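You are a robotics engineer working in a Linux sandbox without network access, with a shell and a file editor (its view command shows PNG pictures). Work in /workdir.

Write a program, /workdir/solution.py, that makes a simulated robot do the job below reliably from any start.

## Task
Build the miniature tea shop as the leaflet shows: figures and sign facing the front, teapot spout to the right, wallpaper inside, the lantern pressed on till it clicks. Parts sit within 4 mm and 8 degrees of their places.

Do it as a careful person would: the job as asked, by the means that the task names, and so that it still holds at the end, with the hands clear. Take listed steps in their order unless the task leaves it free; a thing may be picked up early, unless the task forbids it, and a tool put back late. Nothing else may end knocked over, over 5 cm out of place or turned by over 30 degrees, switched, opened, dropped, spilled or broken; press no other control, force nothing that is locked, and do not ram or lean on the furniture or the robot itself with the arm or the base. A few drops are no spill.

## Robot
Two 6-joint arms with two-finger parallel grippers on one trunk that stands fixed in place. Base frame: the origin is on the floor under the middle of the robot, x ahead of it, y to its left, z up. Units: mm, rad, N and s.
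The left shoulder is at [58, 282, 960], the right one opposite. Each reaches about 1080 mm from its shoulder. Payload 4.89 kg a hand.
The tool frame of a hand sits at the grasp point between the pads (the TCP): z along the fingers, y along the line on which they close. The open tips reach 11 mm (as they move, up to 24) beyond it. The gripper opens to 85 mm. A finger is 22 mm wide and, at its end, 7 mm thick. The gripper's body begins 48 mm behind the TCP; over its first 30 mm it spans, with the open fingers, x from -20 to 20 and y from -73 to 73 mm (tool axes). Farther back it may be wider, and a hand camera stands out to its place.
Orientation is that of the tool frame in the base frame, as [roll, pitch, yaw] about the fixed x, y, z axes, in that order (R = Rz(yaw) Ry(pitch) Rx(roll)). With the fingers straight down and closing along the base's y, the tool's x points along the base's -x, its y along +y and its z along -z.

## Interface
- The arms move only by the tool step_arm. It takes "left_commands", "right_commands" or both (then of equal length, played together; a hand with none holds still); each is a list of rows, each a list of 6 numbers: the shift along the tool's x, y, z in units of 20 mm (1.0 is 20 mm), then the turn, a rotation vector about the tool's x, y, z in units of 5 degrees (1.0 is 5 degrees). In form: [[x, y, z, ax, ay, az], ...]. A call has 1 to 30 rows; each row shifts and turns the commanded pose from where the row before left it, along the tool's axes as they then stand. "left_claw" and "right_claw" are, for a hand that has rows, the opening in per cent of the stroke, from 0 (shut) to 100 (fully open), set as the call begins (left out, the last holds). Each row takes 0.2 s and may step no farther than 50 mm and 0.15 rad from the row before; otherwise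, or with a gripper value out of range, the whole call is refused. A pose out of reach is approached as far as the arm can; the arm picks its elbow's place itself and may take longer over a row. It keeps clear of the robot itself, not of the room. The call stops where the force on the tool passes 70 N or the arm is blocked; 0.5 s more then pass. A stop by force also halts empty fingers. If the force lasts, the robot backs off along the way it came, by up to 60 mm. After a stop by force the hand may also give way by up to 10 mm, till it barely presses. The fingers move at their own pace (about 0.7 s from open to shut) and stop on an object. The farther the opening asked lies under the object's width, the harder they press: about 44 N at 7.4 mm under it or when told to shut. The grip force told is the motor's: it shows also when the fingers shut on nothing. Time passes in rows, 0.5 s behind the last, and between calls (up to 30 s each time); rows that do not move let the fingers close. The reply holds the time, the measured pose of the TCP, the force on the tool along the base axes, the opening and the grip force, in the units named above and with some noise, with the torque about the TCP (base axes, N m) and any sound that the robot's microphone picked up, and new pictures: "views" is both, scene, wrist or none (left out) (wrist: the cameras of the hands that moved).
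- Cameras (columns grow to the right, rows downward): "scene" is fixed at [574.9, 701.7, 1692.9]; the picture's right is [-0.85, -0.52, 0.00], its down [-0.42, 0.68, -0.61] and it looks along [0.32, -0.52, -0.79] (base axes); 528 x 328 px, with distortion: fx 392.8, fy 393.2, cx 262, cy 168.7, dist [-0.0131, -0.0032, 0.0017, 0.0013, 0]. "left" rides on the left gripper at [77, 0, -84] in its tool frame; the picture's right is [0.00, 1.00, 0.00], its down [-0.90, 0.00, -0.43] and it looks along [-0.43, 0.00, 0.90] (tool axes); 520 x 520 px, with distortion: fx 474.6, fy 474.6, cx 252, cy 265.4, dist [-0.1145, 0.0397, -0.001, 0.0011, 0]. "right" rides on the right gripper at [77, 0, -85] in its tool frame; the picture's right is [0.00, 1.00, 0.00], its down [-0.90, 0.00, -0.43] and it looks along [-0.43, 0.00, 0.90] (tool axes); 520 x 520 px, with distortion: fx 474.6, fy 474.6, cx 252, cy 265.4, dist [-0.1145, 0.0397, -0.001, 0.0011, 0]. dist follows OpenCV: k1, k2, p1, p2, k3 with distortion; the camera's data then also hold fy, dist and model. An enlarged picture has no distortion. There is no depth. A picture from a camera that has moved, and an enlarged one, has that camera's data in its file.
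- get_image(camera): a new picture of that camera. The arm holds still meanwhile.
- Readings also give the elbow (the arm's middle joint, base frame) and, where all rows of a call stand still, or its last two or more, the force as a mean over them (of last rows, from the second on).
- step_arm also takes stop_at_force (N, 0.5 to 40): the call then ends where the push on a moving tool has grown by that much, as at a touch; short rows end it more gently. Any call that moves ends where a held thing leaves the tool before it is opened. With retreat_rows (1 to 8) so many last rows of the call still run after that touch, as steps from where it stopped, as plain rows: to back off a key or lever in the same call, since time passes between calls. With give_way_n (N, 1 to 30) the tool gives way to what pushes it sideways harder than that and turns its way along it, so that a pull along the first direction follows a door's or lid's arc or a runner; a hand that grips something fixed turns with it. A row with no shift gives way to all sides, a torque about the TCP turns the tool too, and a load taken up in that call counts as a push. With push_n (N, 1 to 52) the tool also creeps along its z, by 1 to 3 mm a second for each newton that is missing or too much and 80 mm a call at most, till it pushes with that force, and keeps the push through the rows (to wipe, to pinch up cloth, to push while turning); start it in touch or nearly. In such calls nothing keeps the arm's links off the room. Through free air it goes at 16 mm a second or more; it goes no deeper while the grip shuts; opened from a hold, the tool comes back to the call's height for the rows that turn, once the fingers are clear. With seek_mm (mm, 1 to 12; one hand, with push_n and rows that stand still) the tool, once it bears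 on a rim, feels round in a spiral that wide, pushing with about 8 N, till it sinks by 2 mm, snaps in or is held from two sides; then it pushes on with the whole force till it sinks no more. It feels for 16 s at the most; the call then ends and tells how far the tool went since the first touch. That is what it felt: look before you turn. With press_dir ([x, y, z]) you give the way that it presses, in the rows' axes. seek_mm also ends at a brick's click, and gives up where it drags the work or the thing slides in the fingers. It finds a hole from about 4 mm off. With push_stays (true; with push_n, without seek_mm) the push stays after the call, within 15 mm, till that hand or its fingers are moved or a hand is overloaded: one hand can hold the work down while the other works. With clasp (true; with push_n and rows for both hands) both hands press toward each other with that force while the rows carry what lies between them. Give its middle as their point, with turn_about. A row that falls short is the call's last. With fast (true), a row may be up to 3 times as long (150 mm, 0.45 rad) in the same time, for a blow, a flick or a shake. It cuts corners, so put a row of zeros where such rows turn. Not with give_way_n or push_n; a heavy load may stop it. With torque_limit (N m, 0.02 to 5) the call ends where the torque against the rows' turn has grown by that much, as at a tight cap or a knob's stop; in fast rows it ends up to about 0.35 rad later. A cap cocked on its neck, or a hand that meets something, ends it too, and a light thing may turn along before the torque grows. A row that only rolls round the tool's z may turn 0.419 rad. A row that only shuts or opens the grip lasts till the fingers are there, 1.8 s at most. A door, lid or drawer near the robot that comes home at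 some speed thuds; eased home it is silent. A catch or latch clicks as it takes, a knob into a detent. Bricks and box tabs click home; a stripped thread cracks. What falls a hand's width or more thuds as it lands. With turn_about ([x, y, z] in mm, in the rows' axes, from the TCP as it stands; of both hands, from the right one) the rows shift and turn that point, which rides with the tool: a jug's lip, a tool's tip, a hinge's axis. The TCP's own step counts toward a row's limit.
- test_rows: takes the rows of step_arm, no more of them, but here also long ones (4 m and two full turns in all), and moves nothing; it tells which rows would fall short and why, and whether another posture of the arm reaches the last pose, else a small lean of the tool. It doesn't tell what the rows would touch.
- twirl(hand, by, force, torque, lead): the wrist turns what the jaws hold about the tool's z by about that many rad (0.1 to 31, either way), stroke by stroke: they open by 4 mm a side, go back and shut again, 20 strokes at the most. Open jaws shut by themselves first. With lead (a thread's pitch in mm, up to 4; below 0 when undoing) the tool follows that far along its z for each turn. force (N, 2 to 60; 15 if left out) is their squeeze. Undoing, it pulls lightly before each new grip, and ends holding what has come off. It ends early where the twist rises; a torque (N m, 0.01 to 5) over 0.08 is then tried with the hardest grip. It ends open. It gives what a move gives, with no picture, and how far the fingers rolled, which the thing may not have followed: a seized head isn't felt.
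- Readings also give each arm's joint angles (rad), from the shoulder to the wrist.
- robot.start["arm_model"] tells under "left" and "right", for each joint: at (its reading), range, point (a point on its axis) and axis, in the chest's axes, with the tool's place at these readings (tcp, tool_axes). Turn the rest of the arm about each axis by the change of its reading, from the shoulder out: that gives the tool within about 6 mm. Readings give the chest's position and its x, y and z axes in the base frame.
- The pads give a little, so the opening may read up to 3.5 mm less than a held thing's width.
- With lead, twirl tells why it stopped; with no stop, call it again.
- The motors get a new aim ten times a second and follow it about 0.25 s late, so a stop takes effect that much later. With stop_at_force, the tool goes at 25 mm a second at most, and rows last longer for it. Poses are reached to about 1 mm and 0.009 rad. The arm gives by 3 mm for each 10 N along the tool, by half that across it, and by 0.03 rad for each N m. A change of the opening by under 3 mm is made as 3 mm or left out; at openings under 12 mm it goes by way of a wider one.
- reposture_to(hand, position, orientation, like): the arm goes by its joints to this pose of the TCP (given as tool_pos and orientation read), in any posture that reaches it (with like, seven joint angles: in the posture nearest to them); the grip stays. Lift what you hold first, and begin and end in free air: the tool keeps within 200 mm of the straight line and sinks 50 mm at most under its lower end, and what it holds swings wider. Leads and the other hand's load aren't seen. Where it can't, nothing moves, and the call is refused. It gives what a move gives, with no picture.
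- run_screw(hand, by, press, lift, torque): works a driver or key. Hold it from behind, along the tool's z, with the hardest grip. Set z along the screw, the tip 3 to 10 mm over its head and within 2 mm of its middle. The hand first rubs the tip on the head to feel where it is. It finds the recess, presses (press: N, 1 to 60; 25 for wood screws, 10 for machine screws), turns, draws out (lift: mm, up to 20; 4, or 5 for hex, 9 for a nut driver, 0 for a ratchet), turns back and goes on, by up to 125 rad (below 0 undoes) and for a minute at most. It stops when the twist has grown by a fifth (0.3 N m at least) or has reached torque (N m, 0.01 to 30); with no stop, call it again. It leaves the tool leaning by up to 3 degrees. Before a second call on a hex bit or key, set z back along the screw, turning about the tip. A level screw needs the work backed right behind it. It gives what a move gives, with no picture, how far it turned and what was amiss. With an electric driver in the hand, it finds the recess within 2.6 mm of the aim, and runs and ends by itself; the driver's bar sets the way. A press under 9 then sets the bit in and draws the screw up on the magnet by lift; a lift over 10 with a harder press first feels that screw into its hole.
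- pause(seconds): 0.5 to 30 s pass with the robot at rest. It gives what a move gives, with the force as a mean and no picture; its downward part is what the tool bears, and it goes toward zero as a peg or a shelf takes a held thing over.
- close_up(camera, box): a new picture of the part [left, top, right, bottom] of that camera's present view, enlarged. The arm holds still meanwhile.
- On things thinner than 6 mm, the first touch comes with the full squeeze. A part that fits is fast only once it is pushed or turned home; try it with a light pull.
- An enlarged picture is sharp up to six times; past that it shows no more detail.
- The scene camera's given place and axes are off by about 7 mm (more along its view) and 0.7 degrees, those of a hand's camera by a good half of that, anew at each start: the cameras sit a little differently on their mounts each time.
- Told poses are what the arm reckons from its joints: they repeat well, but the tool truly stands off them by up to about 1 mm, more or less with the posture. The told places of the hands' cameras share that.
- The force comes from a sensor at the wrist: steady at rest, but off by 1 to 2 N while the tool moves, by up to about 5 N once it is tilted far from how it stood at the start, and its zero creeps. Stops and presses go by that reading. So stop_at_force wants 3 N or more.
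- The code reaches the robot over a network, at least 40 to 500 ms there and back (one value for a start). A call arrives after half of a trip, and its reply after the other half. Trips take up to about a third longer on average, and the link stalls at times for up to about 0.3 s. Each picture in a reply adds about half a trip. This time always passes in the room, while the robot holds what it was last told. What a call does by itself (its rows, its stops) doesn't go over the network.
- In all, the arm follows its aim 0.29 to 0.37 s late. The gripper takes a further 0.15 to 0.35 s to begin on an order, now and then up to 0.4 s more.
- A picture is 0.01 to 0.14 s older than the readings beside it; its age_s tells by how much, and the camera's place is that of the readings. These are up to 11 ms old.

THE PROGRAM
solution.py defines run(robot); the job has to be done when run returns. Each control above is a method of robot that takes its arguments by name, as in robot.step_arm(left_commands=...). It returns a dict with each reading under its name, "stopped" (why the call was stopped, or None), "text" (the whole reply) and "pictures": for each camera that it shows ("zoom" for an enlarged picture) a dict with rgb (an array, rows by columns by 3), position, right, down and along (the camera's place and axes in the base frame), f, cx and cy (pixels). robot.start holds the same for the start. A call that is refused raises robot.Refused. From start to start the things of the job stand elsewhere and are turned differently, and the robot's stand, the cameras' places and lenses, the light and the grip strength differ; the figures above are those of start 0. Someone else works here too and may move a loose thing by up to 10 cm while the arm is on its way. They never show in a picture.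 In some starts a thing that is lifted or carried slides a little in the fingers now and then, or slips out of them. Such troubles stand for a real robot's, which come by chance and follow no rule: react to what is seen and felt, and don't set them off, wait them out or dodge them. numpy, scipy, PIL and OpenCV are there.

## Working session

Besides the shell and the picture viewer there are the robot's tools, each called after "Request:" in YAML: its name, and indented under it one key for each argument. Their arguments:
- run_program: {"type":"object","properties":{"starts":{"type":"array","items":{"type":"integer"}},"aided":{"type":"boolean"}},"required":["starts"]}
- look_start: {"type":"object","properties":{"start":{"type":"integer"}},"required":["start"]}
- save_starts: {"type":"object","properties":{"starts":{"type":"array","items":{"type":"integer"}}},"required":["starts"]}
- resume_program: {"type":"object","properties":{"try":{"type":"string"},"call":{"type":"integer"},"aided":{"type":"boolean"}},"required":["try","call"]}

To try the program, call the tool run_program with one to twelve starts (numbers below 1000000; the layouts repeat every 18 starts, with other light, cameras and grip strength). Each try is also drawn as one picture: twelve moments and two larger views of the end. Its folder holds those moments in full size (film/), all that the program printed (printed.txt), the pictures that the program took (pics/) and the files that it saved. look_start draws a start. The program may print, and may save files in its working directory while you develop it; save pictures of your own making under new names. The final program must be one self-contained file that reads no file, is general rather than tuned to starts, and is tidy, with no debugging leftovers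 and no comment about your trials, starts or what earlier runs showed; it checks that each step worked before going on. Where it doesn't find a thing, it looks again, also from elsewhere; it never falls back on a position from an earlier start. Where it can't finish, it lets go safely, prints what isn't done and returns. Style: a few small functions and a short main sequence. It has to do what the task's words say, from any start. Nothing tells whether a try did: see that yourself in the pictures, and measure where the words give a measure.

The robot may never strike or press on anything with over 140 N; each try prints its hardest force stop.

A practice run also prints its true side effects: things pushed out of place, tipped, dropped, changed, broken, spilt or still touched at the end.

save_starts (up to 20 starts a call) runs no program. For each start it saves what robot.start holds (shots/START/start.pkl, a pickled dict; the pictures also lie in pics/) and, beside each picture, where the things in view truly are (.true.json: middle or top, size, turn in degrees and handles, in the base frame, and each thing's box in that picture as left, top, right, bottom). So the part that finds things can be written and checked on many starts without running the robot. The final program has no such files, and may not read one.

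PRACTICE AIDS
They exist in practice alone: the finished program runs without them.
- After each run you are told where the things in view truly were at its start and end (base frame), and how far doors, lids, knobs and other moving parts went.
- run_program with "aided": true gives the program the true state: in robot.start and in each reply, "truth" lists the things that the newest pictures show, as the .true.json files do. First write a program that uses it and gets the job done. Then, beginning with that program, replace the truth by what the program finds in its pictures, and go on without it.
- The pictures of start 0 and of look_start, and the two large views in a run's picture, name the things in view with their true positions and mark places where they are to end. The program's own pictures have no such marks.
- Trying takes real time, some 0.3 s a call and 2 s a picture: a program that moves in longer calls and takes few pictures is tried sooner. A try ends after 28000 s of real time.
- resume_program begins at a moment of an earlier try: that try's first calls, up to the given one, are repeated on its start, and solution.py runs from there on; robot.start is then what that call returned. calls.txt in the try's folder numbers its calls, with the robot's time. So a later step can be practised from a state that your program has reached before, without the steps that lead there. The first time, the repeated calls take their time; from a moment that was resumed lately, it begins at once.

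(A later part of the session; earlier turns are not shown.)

View /workdir/runs/002_start9/pics/000_scene.png

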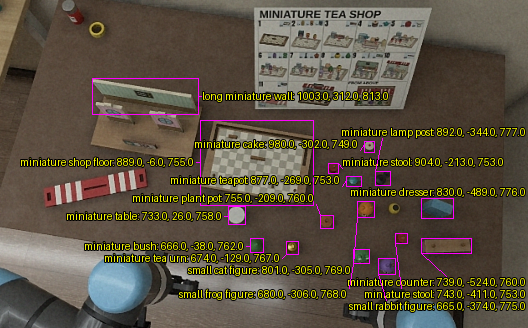

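```bash
cd /workdir; mkdir -p dev; cat > dev/lib0.py <<'EOF'
import numpy as np, cv2, pickle, time
from scipy.spatial.transform import Rotation as Rot

def pose_of(r, hand):
    return np.array(r[hand+'_tool_pos'], float), Rot.from_euler('xyz', r[hand+'_orientation']).as_matrix()

def down(yaw=0.0, pitch=0.0):
    """fingers down; yaw in deg; pitch>0 leans fingers forward (away from camera side)"""
    base = np.diag([-1.0, 1.0, -1.0])
    return Rot.from_euler('z', yaw, degrees=True).as_matrix() @ Rot.from_euler('y', -pitch, degrees=True).as_matrix() @ base

def rows_to(p0, R0, p1, R1, step=40.0, turn=0.13):
    rv = Rot.from_matrix(R0.T @ R1).as_rotvec()
    n = max(1, int(np.ceil(np.linalg.norm(p1-p0)/step)), int(np.ceil(np.linalg.norm(rv)/turn)))
    rows = []
    for i in range(n):
        R = R0 @ Rot.from_rotvec(rv*i/n).as_matrix()
        rows.append([float(v) for v in np.r_[R.T @ (p1-p0)/n/20, np.degrees(rv/n)/5]])
    return rows

class Bot:
    def __init__(s, robot):
        s.robot = robot; s.last = robot.start; s.n = 0
    def pose(s, hand): return pose_of(s.last, hand)
    def step(s, hand, rows, claw=None, **kw):
        kw[hand+'_commands'] = rows
        if claw is not None: kw[hand+'_claw'] = claw
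        s.last = s.robot.step_arm(**kw)
        return s.last
    def go(s, hand, p, R=None, claw=None, step=40.0, **kw):
        p0, R0 = s.pose(hand)
        if R is None: R = R0
        p = np.array(p, float)
        rows = rows_to(p0, R0, p, R, step)
        for i in range(0, len(rows), 30):
            r = s.step(hand, rows[i:i+30], claw, **kw)
        p1, R1 = s.pose(hand)
        print('go', hand, p.round(1), '->', p1, 'rot err', np.degrees(Rot.from_matrix(R.T@R1).as_rotvec()).round(2), r['stopped'], 't', r['time_s'], 'F', r[hand+'_force'], 'open', r[hand+'_opening'])
        return r
    def save(s, r, name):
        for c, p in r['pictures'].items():
            pickle.dump(dict(p, reading={k: v for k, v in r.items() if k != 'pictures'}), open(f'{name}.pkl', 'wb'))
    def shot(s, cam, name):
        r = s.robot.get_image(camera=cam); s.save(r, name); return r
    def zoom(s, cam, box, name):
        r = s.robot.close_up(camera=cam, box=box); s.save(r, name); return r
EOF
cat > dev/e1.py <<'EOF'

def run(robot):
    b = Bot(robot)
    r = b.zoom('scene', [245, 0, 440, 115], 'z_scene')
    print(r['text']); print({k: v for k, v in r['pictures']['zoom'].items() if k != 'rgb'}, r['pictures']['zoom']['rgb'].shape)
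    b.go('right', [900, -230, 1030], down(0, 35))
    r = b.shot('right', 'leaf')
    print(r['text'])
    for i, box in enumerate([[0,0,260,260],[260,0,520,260],[0,260,260,520],[260,260,520,520]]):
        r = b.zoom('right', box, f'leaf{i}')
        print(r['time_s'], r['pictures']['zoom']['rgb'].shape)
EOF
cat dev/lib0.py dev/e1.py > solution.py
```

```text
(no output)
```

Request:
run_program:
  starts: [9]

```text
start 9: the program crashed; ended at 5 s after 4 calls; force stops 0; side effects: none; picture: runs/003_start9/film.png
truly, at the start (base frame, mm): miniature shop floor middle [889.0, -6.0, 755.0], turned -91.0 degrees; miniature dresser middle [830.0, -489.0, 776.0], turned 76.0 degrees; miniature counter middle [739.0, -524.0, 760.0], turned -79.0 degrees; miniature tea urn middle [674.0, -129.0, 767.0], turned 170.0 degrees; miniature teapot middle [877.0, -269.0, 753.0], turned -81.0 degrees; miniature cake middle [980.0, -302.0, 749.0], turned -17.0 degrees; miniature table middle [733.0, 26.0, 758.0], turned 125.0 degrees; miniature stool middle [904.0, -213.0, 753.0], turned 67.0 degrees; miniature stool middle [743.0, -411.0, 753.0], turned -160.0 degrees; miniature plant pot middle [755.0, -209.0, 760.0], turned -87.0 degrees; miniature bush middle [666.0, -38.0, 762.0], turned -20.0 degrees; miniature lamp post middle [892.0, -344.0, 777.0], turned -158.0 degrees; small cat figure middle [801.0, -305.0, 769.0], turned -79.0 degrees; small frog figure middle [680.0, -306.0, 768.0], turned -79.0 degrees; small rabbit figure middle [665.0, -374.0, 775.0], turned -80.0 degrees; long miniature wall middle [1003.0, 312.0, 813.0], turned -91.0 degrees
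truly, at the end (base frame, mm): miniature shop floor middle [889.0, -6.0, 755.0], turned -91.0 degrees; miniature dresser middle [830.0, -489.0, 776.0], turned 76.0 degrees; miniature tea urn middle [674.0, -129.0, 767.0], turned 170.0 degrees; miniature teapot middle [877.0, -269.0, 753.0], turned -81.0 degrees; miniature cake middle [980.0, -302.0, 749.0], turned -17.0 degrees; miniature table middle [733.0, 26.0, 758.0], turned 125.0 degrees; miniature stool middle [904.0, -213.0, 753.0], turned 67.0 degrees; miniature plant pot middle [755.0, -209.0, 760.0], turned -87.0 degrees; miniature bush middle [666.0, -38.0, 762.0], turned -20.0 degrees; small rabbit figure middle [665.0, -374.0, 775.0], turned -80.0 degrees; long miniature wall middle [1003.0, 312.0, 813.0], turned -91.0 degrees; short miniature wall middle [944.0, 383.0, 818.0], turned -91.0 degrees; short miniature wall middle [942.0, 243.0, 818.0], turned -91.0 degrees; striped awning middle [752.0, 417.0, 745.0], turned 111.0 degrees; shop sign middle [883.0, 314.0, 772.0], turned -91.0 degrees; leaflet middle [1170.0, -168.0, 873.0], turned -81.0 degrees
2.70 times; it has an f, cx and cy of its own
{'position': array([ 569.8,  -67.6, 1930.2]), 'right': array([ 0.1495, -0.9888,  0.    ]), 'down': array([-0.9582, -0.1448, -0.2469]), 'along': array([ 0.2441,  0.0369, -0.969 ]), 'f': 1196.1, 'cx': 46.0, 'cy': 461.4, 'age_s': 0.094} (328, 528, 3)
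go right [ 900. -230. 1030.] -> [ 899.6 -230.4 1029.9] rot err [0.2  0.11 0.07] None t 3.4 F [-1.0, -0.7, 0.3] open 85.3
taken
Traceback (most recent call last):
  File "solution.py", line 57, in run
    print(r['time_s'], r['pictures']['zoom']['rgb'].shape)
          ~^^^^^^^^^^
KeyError: 'time_s'
```

```bash
cd /workdir; ls -R runs/003_start9; cat runs/003_start9/calls.txt; cat runs/003_start9/printed.txt | head -20
```

```text
runs/003_start9:
calls.txt
film
film.png
leaf.pkl
leaf0.pkl
pics
printed.txt
solution.py
z_scene.pkl

runs/003_start9/film:
00_0s.png
01_0s.png
02_0s.png
03_0s.png
04_0s.png
05_0s.png
06_5s.png
07_5s.png
08_5s.png
09_5s.png
10_5s.png
11_5s.png

runs/003_start9/pics:
000_left.json
000_left.png
000_right.json
000_right.png
000_scene.json
000_scene.png
001_zoom.json
001_zoom.png
003_right.json
003_right.png
004_zoom.json
004_zoom.png
1 0.2 s close_up
2 3.4 s step_arm
3 3.7 s get_image
4 4.2 s close_up
2.70 times; it has an f, cx and cy of its own
{'position': array([ 569.8,  -67.6, 1930.2]), 'right': array([ 0.1495, -0.9888,  0.    ]), 'down': array([-0.9582, -0.1448, -0.2469]), 'along': array([ 0.2441,  0.0369, -0.969 ]), 'f': 1196.1, 'cx': 46.0, 'cy': 461.4, 'age_s': 0.094} (328, 528, 3)
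go right [ 900. -230. 1030.] -> [ 899.6 -230.4 1029.9] rot err [0.2  0.11 0.07] None t 3.4 F [-1.0, -0.7, 0.3] open 85.3
taken
Traceback (most recent call last):
  File "solution.py", line 57, in run
    print(r['time_s'], r['pictures']['zoom']['rgb'].shape)
          ~^^^^^^^^^^
KeyError: 'time_s'
```

View /workdir/runs/003_start9/pics/003_right.png

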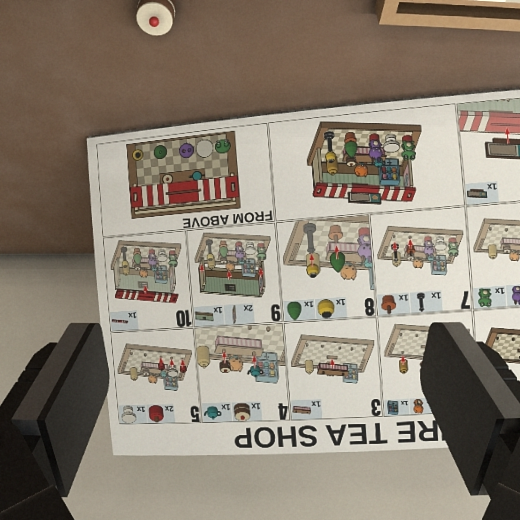

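View /workdir/runs/003_start9/pics/001_zoom.png

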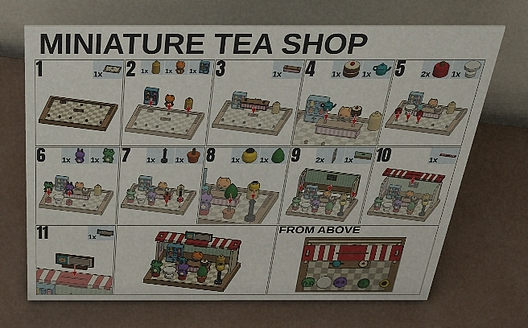

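```bash
cd /workdir; cat >> dev/lib0.py <<'EOF'

def project(pic, P):
    P = np.atleast_2d(np.asarray(P, float)) - pic['position']
    z = P @ pic['along']; x = P @ pic['right']/z; y = P @ pic['down']/z
    if 'dist' in pic:
        k1, k2, p1, p2, k3 = pic['dist']; r2 = x*x+y*y
        g = 1+k1*r2+k2*r2*r2+k3*r2**3
        x, y = x*g+2*p1*x*y+p2*(r2+2*x*x), y*g+p1*(r2+2*y*y)+2*p2*x*y
    return np.c_[pic['f']*x+pic['cx'], pic.get('fy', pic['f'])*y+pic['cy']]

def look_pose(target, dist, yaw, elev):
    """TCP pose that puts the camera dist mm from target, looking along azimuth yaw, elev deg from vertical"""
    R = down(yaw, elev-25.5)
    along = R @ np.array([-0.43, 0, 0.903])
    cam = np.array(target, float) - along*dist
    return cam - R @ np.array([77, 0, -84.5]), R
EOF
cat > dev/e1.py <<'EOF'

def run(robot):
    b = Bot(robot)
    p, R = look_pose([1170, -168, 900], 450, 9, 62)
    b.go('right', p, R)
    r = b.shot('right', 'leaf')
    k = 0
    for y in range(0, 4):
        for x in range(0, 5):
            r = b.zoom('right', [x*100, y*85+50, x*100+120, y*85+170], f'leaf{k}'); k += 1
EOF
cat dev/lib0.py dev/e1.py > solution.py
```

```text
(no output)
```

Request:
run_program:
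  starts: [9]

```text
start 9: the program ran to its end; ended at 13 s after 22 calls; force stops 0; side effects: none; picture: runs/004_start9/film.png
truly, at the start (base frame, mm): miniature shop floor middle [889.0, -6.0, 755.0], turned -91.0 degrees; miniature dresser middle [830.0, -489.0, 776.0], turned 76.0 degrees; miniature counter middle [739.0, -524.0, 760.0], turned -79.0 degrees; miniature tea urn middle [674.0, -129.0, 767.0], turned 170.0 degrees; miniature teapot middle [877.0, -269.0, 753.0], turned -81.0 degrees; miniature cake middle [980.0, -302.0, 749.0], turned -17.0 degrees; miniature table middle [733.0, 26.0, 758.0], turned 125.0 degrees; miniature stool middle [904.0, -213.0, 753.0], turned 67.0 degrees; miniature stool middle [743.0, -411.0, 753.0], turned -160.0 degrees; miniature plant pot middle [755.0, -209.0, 760.0], turned -87.0 degrees; miniature bush middle [666.0, -38.0, 762.0], turned -20.0 degrees; miniature lamp post middle [892.0, -344.0, 777.0], turned -158.0 degrees; small cat figure middle [801.0, -305.0, 769.0], turned -79.0 degrees; small frog figure middle [680.0, -306.0, 768.0], turned -79.0 degrees; small rabbit figure middle [665.0, -374.0, 775.0], turned -80.0 degrees; long miniature wall middle [1003.0, 312.0, 813.0], turned -91.0 degrees
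truly, at the end (base frame, mm): miniature shop floor middle [889.0, -6.0, 755.0], turned -91.0 degrees; miniature dresser middle [830.0, -489.0, 776.0], turned 76.0 degrees; miniature tea urn middle [674.0, -129.0, 767.0], turned 170.0 degrees; miniature teapot middle [877.0, -269.0, 753.0], turned -81.0 degrees; miniature table middle [733.0, 26.0, 758.0], turned 125.0 degrees; miniature stool middle [904.0, -213.0, 753.0], turned 67.0 degrees; miniature plant pot middle [755.0, -209.0, 760.0], turned -87.0 degrees; miniature bush middle [666.0, -38.0, 762.0], turned -20.0 degrees; small cat figure middle [801.0, -305.0, 769.0], turned -79.0 degrees; small frog figure middle [680.0, -306.0, 768.0], turned -79.0 degrees; long miniature wall middle [1003.0, 312.0, 813.0], turned -91.0 degrees; short miniature wall middle [944.0, 383.0, 818.0], turned -91.0 degrees; short miniature wall middle [942.0, 243.0, 818.0], turned -91.0 degrees; striped awning middle [752.0, 417.0, 745.0], turned 111.0 degrees; shop sign middle [883.0, 314.0, 772.0], turned -91.0 degrees; leaflet middle [1170.0, -168.0, 873.0], turned -81.0 degrees
go right [ 888.4 -212.6 1089.4] -> [ 888.7 -212.2 1089.4] rot err [-0.03  0.4   0.16] None t 2.9 F [-1.7, -0.8, -0.2] open 85.3
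```

```bash
cd /workdir; cat > dev/leaf.py <<'EOF'
import pickle, cv2, numpy as np, sys
sys.path.insert(0,'dev')
from lib0 import *
# mosaic of all zooms into one ideal pinhole picture
d='runs/004_start9/'
S=4.33
big=np.zeros((int(560*S),int(600*S),3),np.uint8)
for k in range(20):
    p=pickle.load(open(d+f'leaf{k}.pkl','rb'))
    s=474.6*S/p['f']
    M=np.array([[s,0,300*S-p['cx']*s],[0,s,280*S-p['cy']*s]])
    w=cv2.warpAffine(p['rgb'],M,big.shape[1::-1],flags=cv2.INTER_CUBIC); m=cv2.warpAffine(np.ones(p['rgb'].shape[:2],np.uint8),M,big.shape[1::-1])
    m=cv2.erode(m,np.ones((5,5)))
    big[m>0]=w[m>0]
big=big[::-1,::-1,::-1]
cv2.imwrite('tmp/leaf.png',big)
cv2.imwrite('tmp/leaf_s.png',cv2.resize(big,None,fx=.4,fy=.4,interpolation=cv2.INTER_AREA))
print(big.shape)
EOF
python3 dev/leaf.py
```

```text
(2424, 2598, 3)
```

View /workdir/tmp/leaf_s.png

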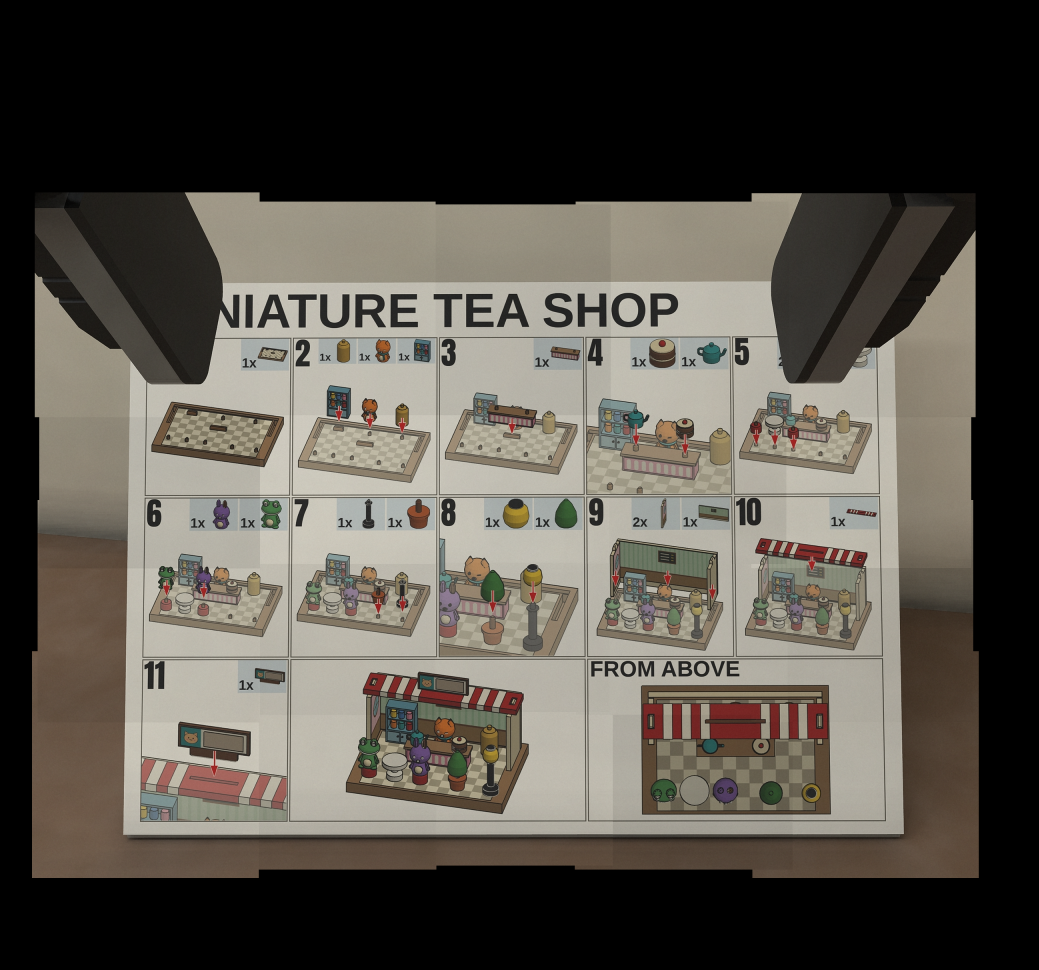

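```bash
cd /workdir; python3 -c "
import cv2
b=cv2.imread('tmp/leaf.png')
cv2.imwrite('tmp/a.png',cv2.convertScaleAbs(b[830:1650,340:2230],alpha=1.3))
cv2.imwrite('tmp/b.png',cv2.convertScaleAbs(b[1630:2080,340:2230],alpha=1.4))
"
```

```text
(no output)
```

View /workdir/tmp/a.png

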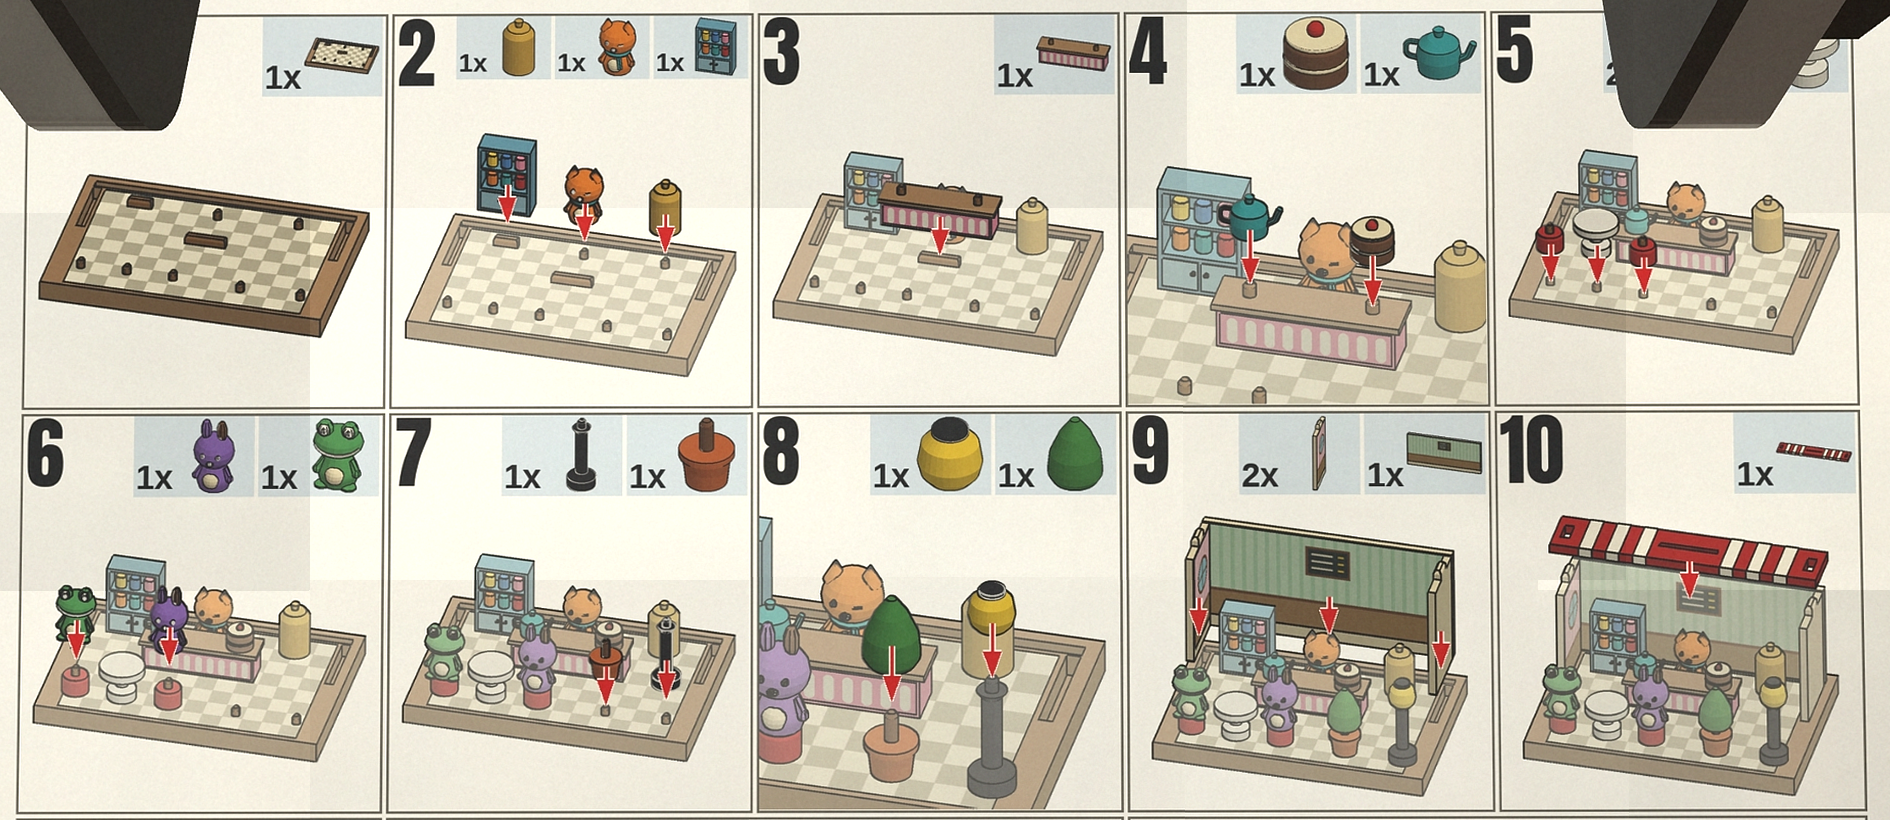

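View /workdir/tmp/b.png

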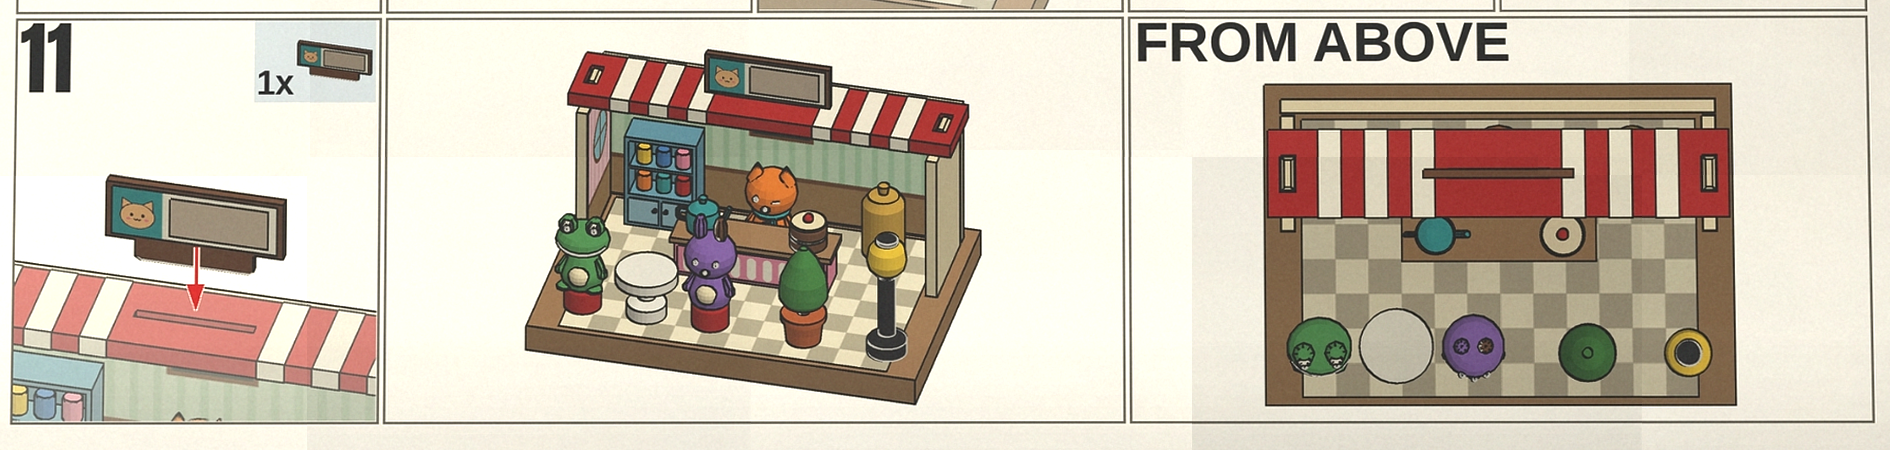

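```bash
cd /workdir
cat > dev/e1.py <<'EOF'

def run(robot):
    b = Bot(robot)
    b.go('right', [650, -420, 1050], down())
    for i, (t, d, yaw, el) in enumerate([([889,-6,760], 330, -20, 15), ([889,-6,760], 300, -25, 50), ([945,312,800], 420, 0, 25), ([945,312,800], 420, 0, 65), ([945,312,800], 380, -50, 60), ([752,417,745], 330, 20, 15)]):
        p, R = look_pose(t, d, yaw, el)
        p0, R0 = b.pose('left')
        b.go('left', p, R)
        b.shot('left', f'v{i}')
        for j, box in enumerate([[0,90,260,350],[260,90,520,350]]):
            b.zoom('left', box, f'v{i}_{j}')
    b.go('left', [800, 420, 1000], down())
    for x in (960, 980, 1000, 1020):
        p0, R0 = b.pose('left')
        r = robot.test_rows(left_commands=rows_to(p0, R0, np.array([x, 420, 860.]), down(90)))
        print(x, r['text'])
EOF
cat dev/lib0.py dev/e1.py > solution.py
```

```text
(no output)
```

Request:
run_program:
  starts: [9]

```text
start 9: the program ran to its end; ended at 30 s after 30 calls; force stops 0; side effects: none; picture: runs/005_start9/film.png
truly, at the start (base frame, mm): miniature shop floor middle [889.0, -6.0, 755.0], turned -91.0 degrees; miniature dresser middle [830.0, -489.0, 776.0], turned 76.0 degrees; miniature counter middle [739.0, -524.0, 760.0], turned -79.0 degrees; miniature tea urn middle [674.0, -129.0, 767.0], turned 170.0 degrees; miniature teapot middle [877.0, -269.0, 753.0], turned -81.0 degrees; miniature cake middle [980.0, -302.0, 749.0], turned -17.0 degrees; miniature table middle [733.0, 26.0, 758.0], turned 125.0 degrees; miniature stool middle [904.0, -213.0, 753.0], turned 67.0 degrees; miniature stool middle [743.0, -411.0, 753.0], turned -160.0 degrees; miniature plant pot middle [755.0, -209.0, 760.0], turned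 -87.0 degrees; miniature bush middle [666.0, -38.0, 762.0], turned -20.0 degrees; miniature lamp post middle [892.0, -344.0, 777.0], turned -158.0 degrees; small cat figure middle [801.0, -305.0, 769.0], turned -79.0 degrees; small frog figure middle [680.0, -306.0, 768.0], turned -79.0 degrees; small rabbit figure middle [665.0, -374.0, 775.0], turned -80.0 degrees; long miniature wall middle [1003.0, 312.0, 813.0], turned -91.0 degrees
truly, at the end (base frame, mm): miniature shop floor middle [889.0, -6.0, 755.0], turned -91.0 degrees; miniature dresser middle [830.0, -489.0, 776.0], turned 76.0 degrees; miniature counter middle [739.0, -524.0, 760.0], turned -79.0 degrees; miniature tea urn middle [674.0, -129.0, 767.0], turned 170.0 degrees; miniature teapot middle [877.0, -269.0, 753.0], turned -81.0 degrees; miniature cake middle [980.0, -302.0, 749.0], turned -17.0 degrees; miniature table middle [733.0, 26.0, 758.0], turned 125.0 degrees; miniature stool middle [904.0, -213.0, 753.0], turned 67.0 degrees; miniature stool middle [743.0, -411.0, 753.0], turned -160.0 degrees; miniature plant pot middle [755.0, -209.0, 760.0], turned -87.0 degrees; miniature bush middle [666.0, -38.0, 762.0], turned -20.0 degrees; miniature lamp post middle [892.0, -344.0, 777.0], turned -158.0 degrees; small cat figure middle [801.0, -305.0, 769.0], turned -79.0 degrees; small frog figure middle [680.0, -306.0, 768.0], turned -79.0 degrees; small rabbit figure middle [665.0, -374.0, 775.0], turned -80.0 degrees; long miniature wall middle [1003.0, 312.0, 813.0], turned -91.0 degrees
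go right [ 650. -420. 1050.] -> [ 650.2 -420.9 1049.2] rot err [-0.09  0.11 -0.03] None t 1.9 F [-0.2, 0.1, 0.2] open 85.3
go left [865.6   2.5 981.7] -> [803.1  26.8 991. ] rot err [ 0.71 -2.31 -4.15] None t 4.7 F [-0.7, 0.7, 0.0] open 85.3
go left [776.1  46.7 908.1] -> [775.9  47.8 908.2] rot err [-0.21 -0.02  0.38] None t 8.3 F [-0.6, 0.0, 1.7] open 85.3
go left [ 844.   312.  1095.7] -> [ 844.7  312.1 1095.1] rot err [ 0.32  0.19 -0.02] None t 12.7 F [-0.6, 0.4, -0.1] open 85.3
go left [677.6 312.  961.5] -> [677.6 312.2 961.3] rot err [-0.07 -0.03  0.16] None t 16.5 F [-0.8, -0.5, 2.2] open 85.3
go left [805.1 478.8 964.2] -> [804.7 479.1 965. ] rot err [ 0.04 -0.11  0.19] None t 20.5 F [-0.7, -0.4, 1.4] open 85.3
go left [728.6 408.5 966.7] -> [729.1 407.8 966.7] rot err [-0.25 -0.01 -0.37] None t 25.4 F [0.3, 1.2, -0.4] open 85.3
go left [ 800.  420. 1000.] -> [800.2 419.8 999.8] rot err [ 0.09  0.17 -0.02] None t 28.6 F [-0.7, 0.1, -0.5] open 85.3
960 every row is in reach
980 left hand would fall short: row 13 (row 13: joint 3 at its end (1 is at the shoulder); short by 5.0 mm and 0.035 rad; no clear posture reaches the last pose from here; it does with the tool turned by [0.0, -0.262, 0.0] rad about the base axes)
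1000 left hand would fall short: row 12, 13 (row 12: joint 3 at its end (1 is at the shoulder); short by 15.0 mm and 0.087 rad; no clear posture reaches the last pose from here; it does with the tool turned by [0.0, -0.524, 0.0] rad about the base axes)
1020 left hand would fall short: row 11, 12, 13 (row 11: joint 3 at its end (1 is at the shoulder); short by 19.0 mm and 0.105 rad; no clear posture reaches the last pose from here; it does with the tool turned by [0.0, -0.524, 0.0] rad about the base axes)
```

```bash
cd /workdir; cat > dev/mont.py <<'EOF'
import sys, pickle, cv2, numpy as np
# usage: mont.py out cols scale files...   (pkl pictures are turned upright)
out, cols, sc = sys.argv[1], int(sys.argv[2]), float(sys.argv[3])
ims=[]
for f in sys.argv[4:]:
    if f.endswith('.pkl'): im=pickle.load(open(f,'rb'))['rgb'][::-1,::-1,::-1]
    else: im=cv2.imread(f)
    im=cv2.resize(np.ascontiguousarray(im),None,fx=sc,fy=sc,interpolation=cv2.INTER_AREA if sc<1 else cv2.INTER_CUBIC)
    cv2.putText(im,f.split('/')[-1][:-4],(3,12),0,0.45,(0,255,255),1)
    ims.append(im)
H=max(i.shape[0] for i in ims); W=max(i.shape[1] for i in ims)
ims=[cv2.copyMakeBorder(i,0,H-i.shape[0],0,W-i.shape[1],0) for i in ims]
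while len(ims)%cols: ims.append(np.zeros_like(ims[0]))
cv2.imwrite(out,np.vstack([np.hstack(ims[i:i+cols]) for i in range(0,len(ims),cols)]))
EOF
python3 dev/mont.py tmp/a.png 3 1 runs/005_start9/v{0,1,2,3,4,5}.pkl
```

```text
(no output)
```

View /workdir/tmp/a.png

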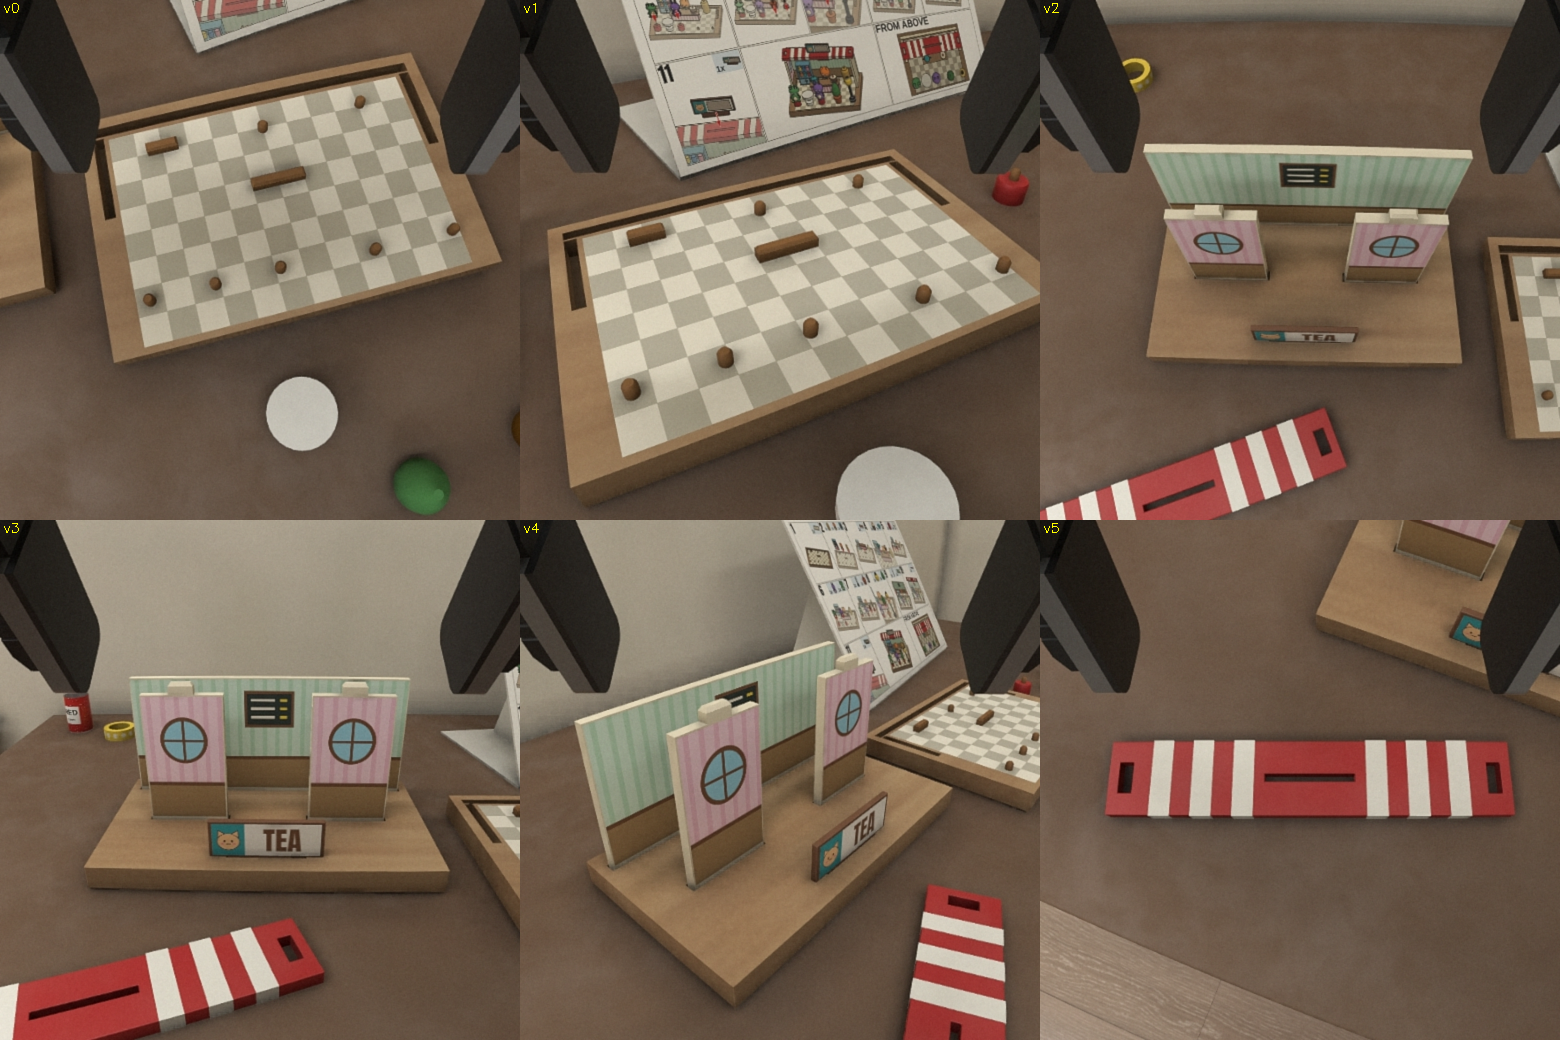

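```bash
cd /workdir; cat >> dev/lib0.py <<'EOF'

def ik(hand, p, R):
    """joint angles (q0,q1,q3,q4,q5,q6) in the start posture family, and reach margin (mm)"""
    s = 1.0 if hand == 'left' else -1.0
    M = np.diag([1, s, 1])
    p = M @ (np.asarray(p, float) - [60, 420*s, 960]); R = M @ R @ np.diag([1, s, 1])
    z = R[:, 2]; W = p - 242*z
    rad = np.hypot(W[0], W[1])
    az = np.arctan2(W[1], W[0]) + np.arcsin(min(1, 134/rad))
    u = np.array([np.cos(az), np.sin(az), 0]); v = np.array([-np.sin(az), np.cos(az), 0])
    a = np.cross(z, v); sn = np.linalg.norm(a); a /= sn
    P = W - 100*a
    r, h = P @ u, P[2]; d = np.hypot(r, h)
    q3 = np.arccos(np.clip((d*d-425**2-392**2)/(2*425*392), -1, 1))
    q1 = np.arctan2(r, h) - np.arctan2(392*np.sin(q3), 425+392*np.cos(q3))
    q4 = q1+q3-np.arctan2(-a[2], a @ u)
    q5 = np.arctan2(sn, -z @ v)
    q6 = np.arctan2(-a @ R[:, 1], -a @ R[:, 0])
    return np.array([-az, q1, q3, q4, q5, q6]), 817-d

def look_ok(hand, target, dist, yaw, elev):
    p, R = look_pose(target, dist, yaw, elev)
    return ik(hand, p, R)[1] > 15

def zoom_at(b, cam, pic, P, half, name):
    u, v = project(pic, P)[0]
    u = float(np.clip(u, half, 520-half)); v = float(np.clip(v, half, 520-half))
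    return b.zoom(cam, [u-half, v-half, u+half, v+half], name)
EOF
python3 - <<'EOF'
import sys; sys.path.insert(0,'dev')
from lib0 import *
for i in (0,1,7):
    d=pickle.load(open(f'shots/{i}/start.pkl','rb'))
    for h in ('left','right'):
        print(ik(h,*pose_of(d,h))[0].round(3), d[h+'_joint angles'])
print([ (x,ik('left',[x,420,860],down(90))[1].round(1)) for x in (960,970,980,1000)])
EOF
cat > dev/e1.py <<'EOF'

def run(robot):
    b = Bot(robot)
    b.go('left', [600, 420, 1050], down())
    T = {'dresser':[830,-489,776],'counter':[739,-524,760],'urn':[674,-129,767],'teapot':[877,-269,753],'cake':[980,-302,749],'table':[733,26,758],
         'stool':[743,-411,753],'pot':[755,-209,760],'bush':[666,-38,762],'post':[892,-344,777],'cat':[801,-305,769],'frog':[680,-306,768],'rabbit':[665,-374,775],'lantern':[808,-378,755]}
    views = [([760,-400,760], 420, 0, 70), ([800,-300,760], 400, 0, 15), ([720,-120,760], 380, 10, 72), ([780,-330,760], 450, 70, 60)]
    for i, v in enumerate(views):
        p, R = look_pose(*v)
        print(ik('right', p, R))
        b.go('right', p, R)
        print(b.last['right_joint angles'])
        pic = b.shot('right', f'v{i}')['pictures']['right']
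        for n, P in T.items():
            u, w = project(pic, P)[0]
            if 30 < u < 490 and 30 < w < 400:
                zoom_at(b, 'right', pic, P, 85 if n == 'counter' else 55 if n in ('dresser','post','rabbit') else 44, f'v{i}_{n}')
EOF
cat dev/lib0.py dev/e1.py > solution.py
```

```text
[0.016 0.077 1.778 1.857 1.57  0.016] [0.016, 0.077, 0.0, 1.777, 1.855, 1.571, 0.016]
[0.281 0.149 1.7   1.85  1.571 0.279] [0.279, 0.148, 0.0, 1.7, 1.848, 1.569, 0.279]
[0.286 0.394 1.488 1.881 1.569 0.287] [0.286, 0.393, 0.0, 1.489, 1.881, 1.569, 0.286]
[-0.223  0.311  1.624  1.935  1.571 -0.224] [-0.223, 0.311, 0.0, 1.625, 1.934, 1.571, -0.223]
[-0.06   0.42   1.435  1.857  1.571 -0.06 ] [-0.061, 0.421, 0.0, 1.435, 1.855, 1.571, -0.059]
[-0.035  0.013  1.885  1.895  1.57  -0.034] [-0.035, 0.012, 0.0, 1.885, 1.897, 1.571, -0.035]
[(960, np.float64(14.4)), (970, np.float64(4.4)), (980, np.float64(-5.5)), (1000, np.float64(-25.5))]
```

Request:
run_program:
  starts: [9]

```text
start 9: the program ran to its end; ended at 37 s after 50 calls; force stops 0; side effects: none; picture: runs/006_start9/film.png
truly, at the start (base frame, mm): miniature shop floor middle [889.0, -6.0, 755.0], turned -91.0 degrees; miniature dresser middle [830.0, -489.0, 776.0], turned 76.0 degrees; miniature counter middle [739.0, -524.0, 760.0], turned -79.0 degrees; miniature tea urn middle [674.0, -129.0, 767.0], turned 170.0 degrees; miniature teapot middle [877.0, -269.0, 753.0], turned -81.0 degrees; miniature cake middle [980.0, -302.0, 749.0], turned -17.0 degrees; miniature table middle [733.0, 26.0, 758.0], turned 125.0 degrees; miniature stool middle [904.0, -213.0, 753.0], turned 67.0 degrees; miniature stool middle [743.0, -411.0, 753.0], turned -160.0 degrees; miniature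 plant pot middle [755.0, -209.0, 760.0], turned -87.0 degrees; miniature bush middle [666.0, -38.0, 762.0], turned -20.0 degrees; miniature lamp post middle [892.0, -344.0, 777.0], turned -158.0 degrees; small cat figure middle [801.0, -305.0, 769.0], turned -79.0 degrees; small frog figure middle [680.0, -306.0, 768.0], turned -79.0 degrees; small rabbit figure middle [665.0, -374.0, 775.0], turned -80.0 degrees; long miniature wall middle [1003.0, 312.0, 813.0], turned -91.0 degrees
truly, at the end (base frame, mm): miniature shop floor middle [889.0, -6.0, 755.0], turned -91.0 degrees; miniature dresser middle [830.0, -489.0, 776.0], turned 76.0 degrees; miniature counter middle [739.0, -524.0, 760.0], turned -79.0 degrees; miniature tea urn middle [674.0, -129.0, 767.0], turned 170.0 degrees; miniature teapot middle [877.0, -269.0, 753.0], turned -81.0 degrees; miniature cake middle [980.0, -302.0, 749.0], turned -17.0 degrees; miniature table middle [733.0, 26.0, 758.0], turned 125.0 degrees; miniature stool middle [904.0, -213.0, 753.0], turned 67.0 degrees; miniature stool middle [743.0, -411.0, 753.0], turned -160.0 degrees; miniature plant pot middle [755.0, -209.0, 760.0], turned -87.0 degrees; miniature bush middle [666.0, -38.0, 762.0], turned -20.0 degrees; miniature lamp post middle [892.0, -344.0, 777.0], turned -158.0 degrees; small cat figure middle [801.0, -305.0, 769.0], turned -79.0 degrees; small frog figure middle [680.0, -306.0, 768.0], turned -79.0 degrees; small rabbit figure middle [665.0, -374.0, 775.0], turned -80.0 degrees; long miniature wall middle [1003.0, 312.0, 813.0], turned -91.0 degrees
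go left [ 600.  420. 1050.] -> [ 600.   420.5 1049.8] rot err [ 0.21 -0.   -0.02] None t 2.5 F [-0.1, 0.0, -0.4] open 85.3
(array([-0.48408879,  0.08446367,  2.79769742,  3.59802967,  1.23851057,
       -0.35880627]), np.float64(673.4787196063164))
go right [ 479.5 -400.   897.6] -> [ 481.5 -396.6  900.7] rot err [ 0.18  1.53 -0.03] None t 4.8 F [-1.2, -0.6, 0.3] open 85.3
[-0.452, 0.042, 0.0, 2.773, 3.515, 1.272, -0.34]
(array([-0.01892053,  0.62419236,  0.94485129,  1.38581615,  1.57424412,
       -0.01860378]), np.float64(89.33339772363149))
go right [ 757.  -300.  1049.4] -> [ 757.  -299.7 1049.5] rot err [-0.07  0.21 -0.09] None t 13.8 F [-0.2, 0.3, -0.2] open 85.3
[-0.019, 0.627, 0.0, 0.941, 1.381, 1.573, -0.021]
(array([0.3345478 , 0.38260125, 2.56201056, 3.74976805, 1.68663119,
       0.11064308]), np.float64(581.4084926475834))
go right [ 476.7 -162.9  875.4] -> [ 476.5 -163.9  875.4] rot err [ 0.2  -0.43 -0.  ] None t 21.6 F [-1.0, -1.0, 0.4] open 85.3
[0.335, 0.387, 0.0, 2.564, 3.763, 1.689, 0.11]
(array([-0.68647151,  0.44562897,  1.55292049,  1.77484003,  1.00691535,
       -1.97324952]), np.float64(233.69483734687628))
go right [ 684.8 -591.5  959.3] -> [ 686.9 -590.2  958.1] rot err [-0.14 -0.11  0.1 ] None t 29.1 F [-2.0, -0.5, 1.0] open 85.3
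[-0.682, 0.45, 0.0, 1.548, 1.773, 1.005, -1.97]
```

```bash
cd /workdir; ls runs/006_start9/*.pkl | xargs -n1 basename | tr '\n' ' '; python3 dev/mont.py tmp/a.png 4 0.8 runs/006_start9/v{0,1,2,3}.pkl; python3 dev/mont.py tmp/b.png 5 0.7 runs/006_start9/v0_*.pkl runs/006_start9/v2_*.pkl
```

```text
v0.pkl v0_cake.pkl v0_cat.pkl v0_counter.pkl v0_dresser.pkl v0_frog.pkl v0_lantern.pkl v0_post.pkl v0_pot.pkl v0_rabbit.pkl v0_stool.pkl v0_teapot.pkl v1.pkl v1_cat.pkl v1_frog.pkl v1_lantern.pkl v1_post.pkl v1_pot.pkl v1_rabbit.pkl v1_stool.pkl v1_teapot.pkl v1_urn.pkl v2.pkl v2_bush.pkl v2_cake.pkl v2_cat.pkl v2_pot.pkl v2_table.pkl v2_teapot.pkl v2_urn.pkl v3.pkl v3_bush.pkl v3_cake.pkl v3_cat.pkl v3_counter.pkl v3_dresser.pkl v3_frog.pkl v3_lantern.pkl v3_post.pkl v3_pot.pkl v3_rabbit.pkl v3_stool.pkl v3_table.pkl v3_teapot.pkl v3_urn.pkl 
```

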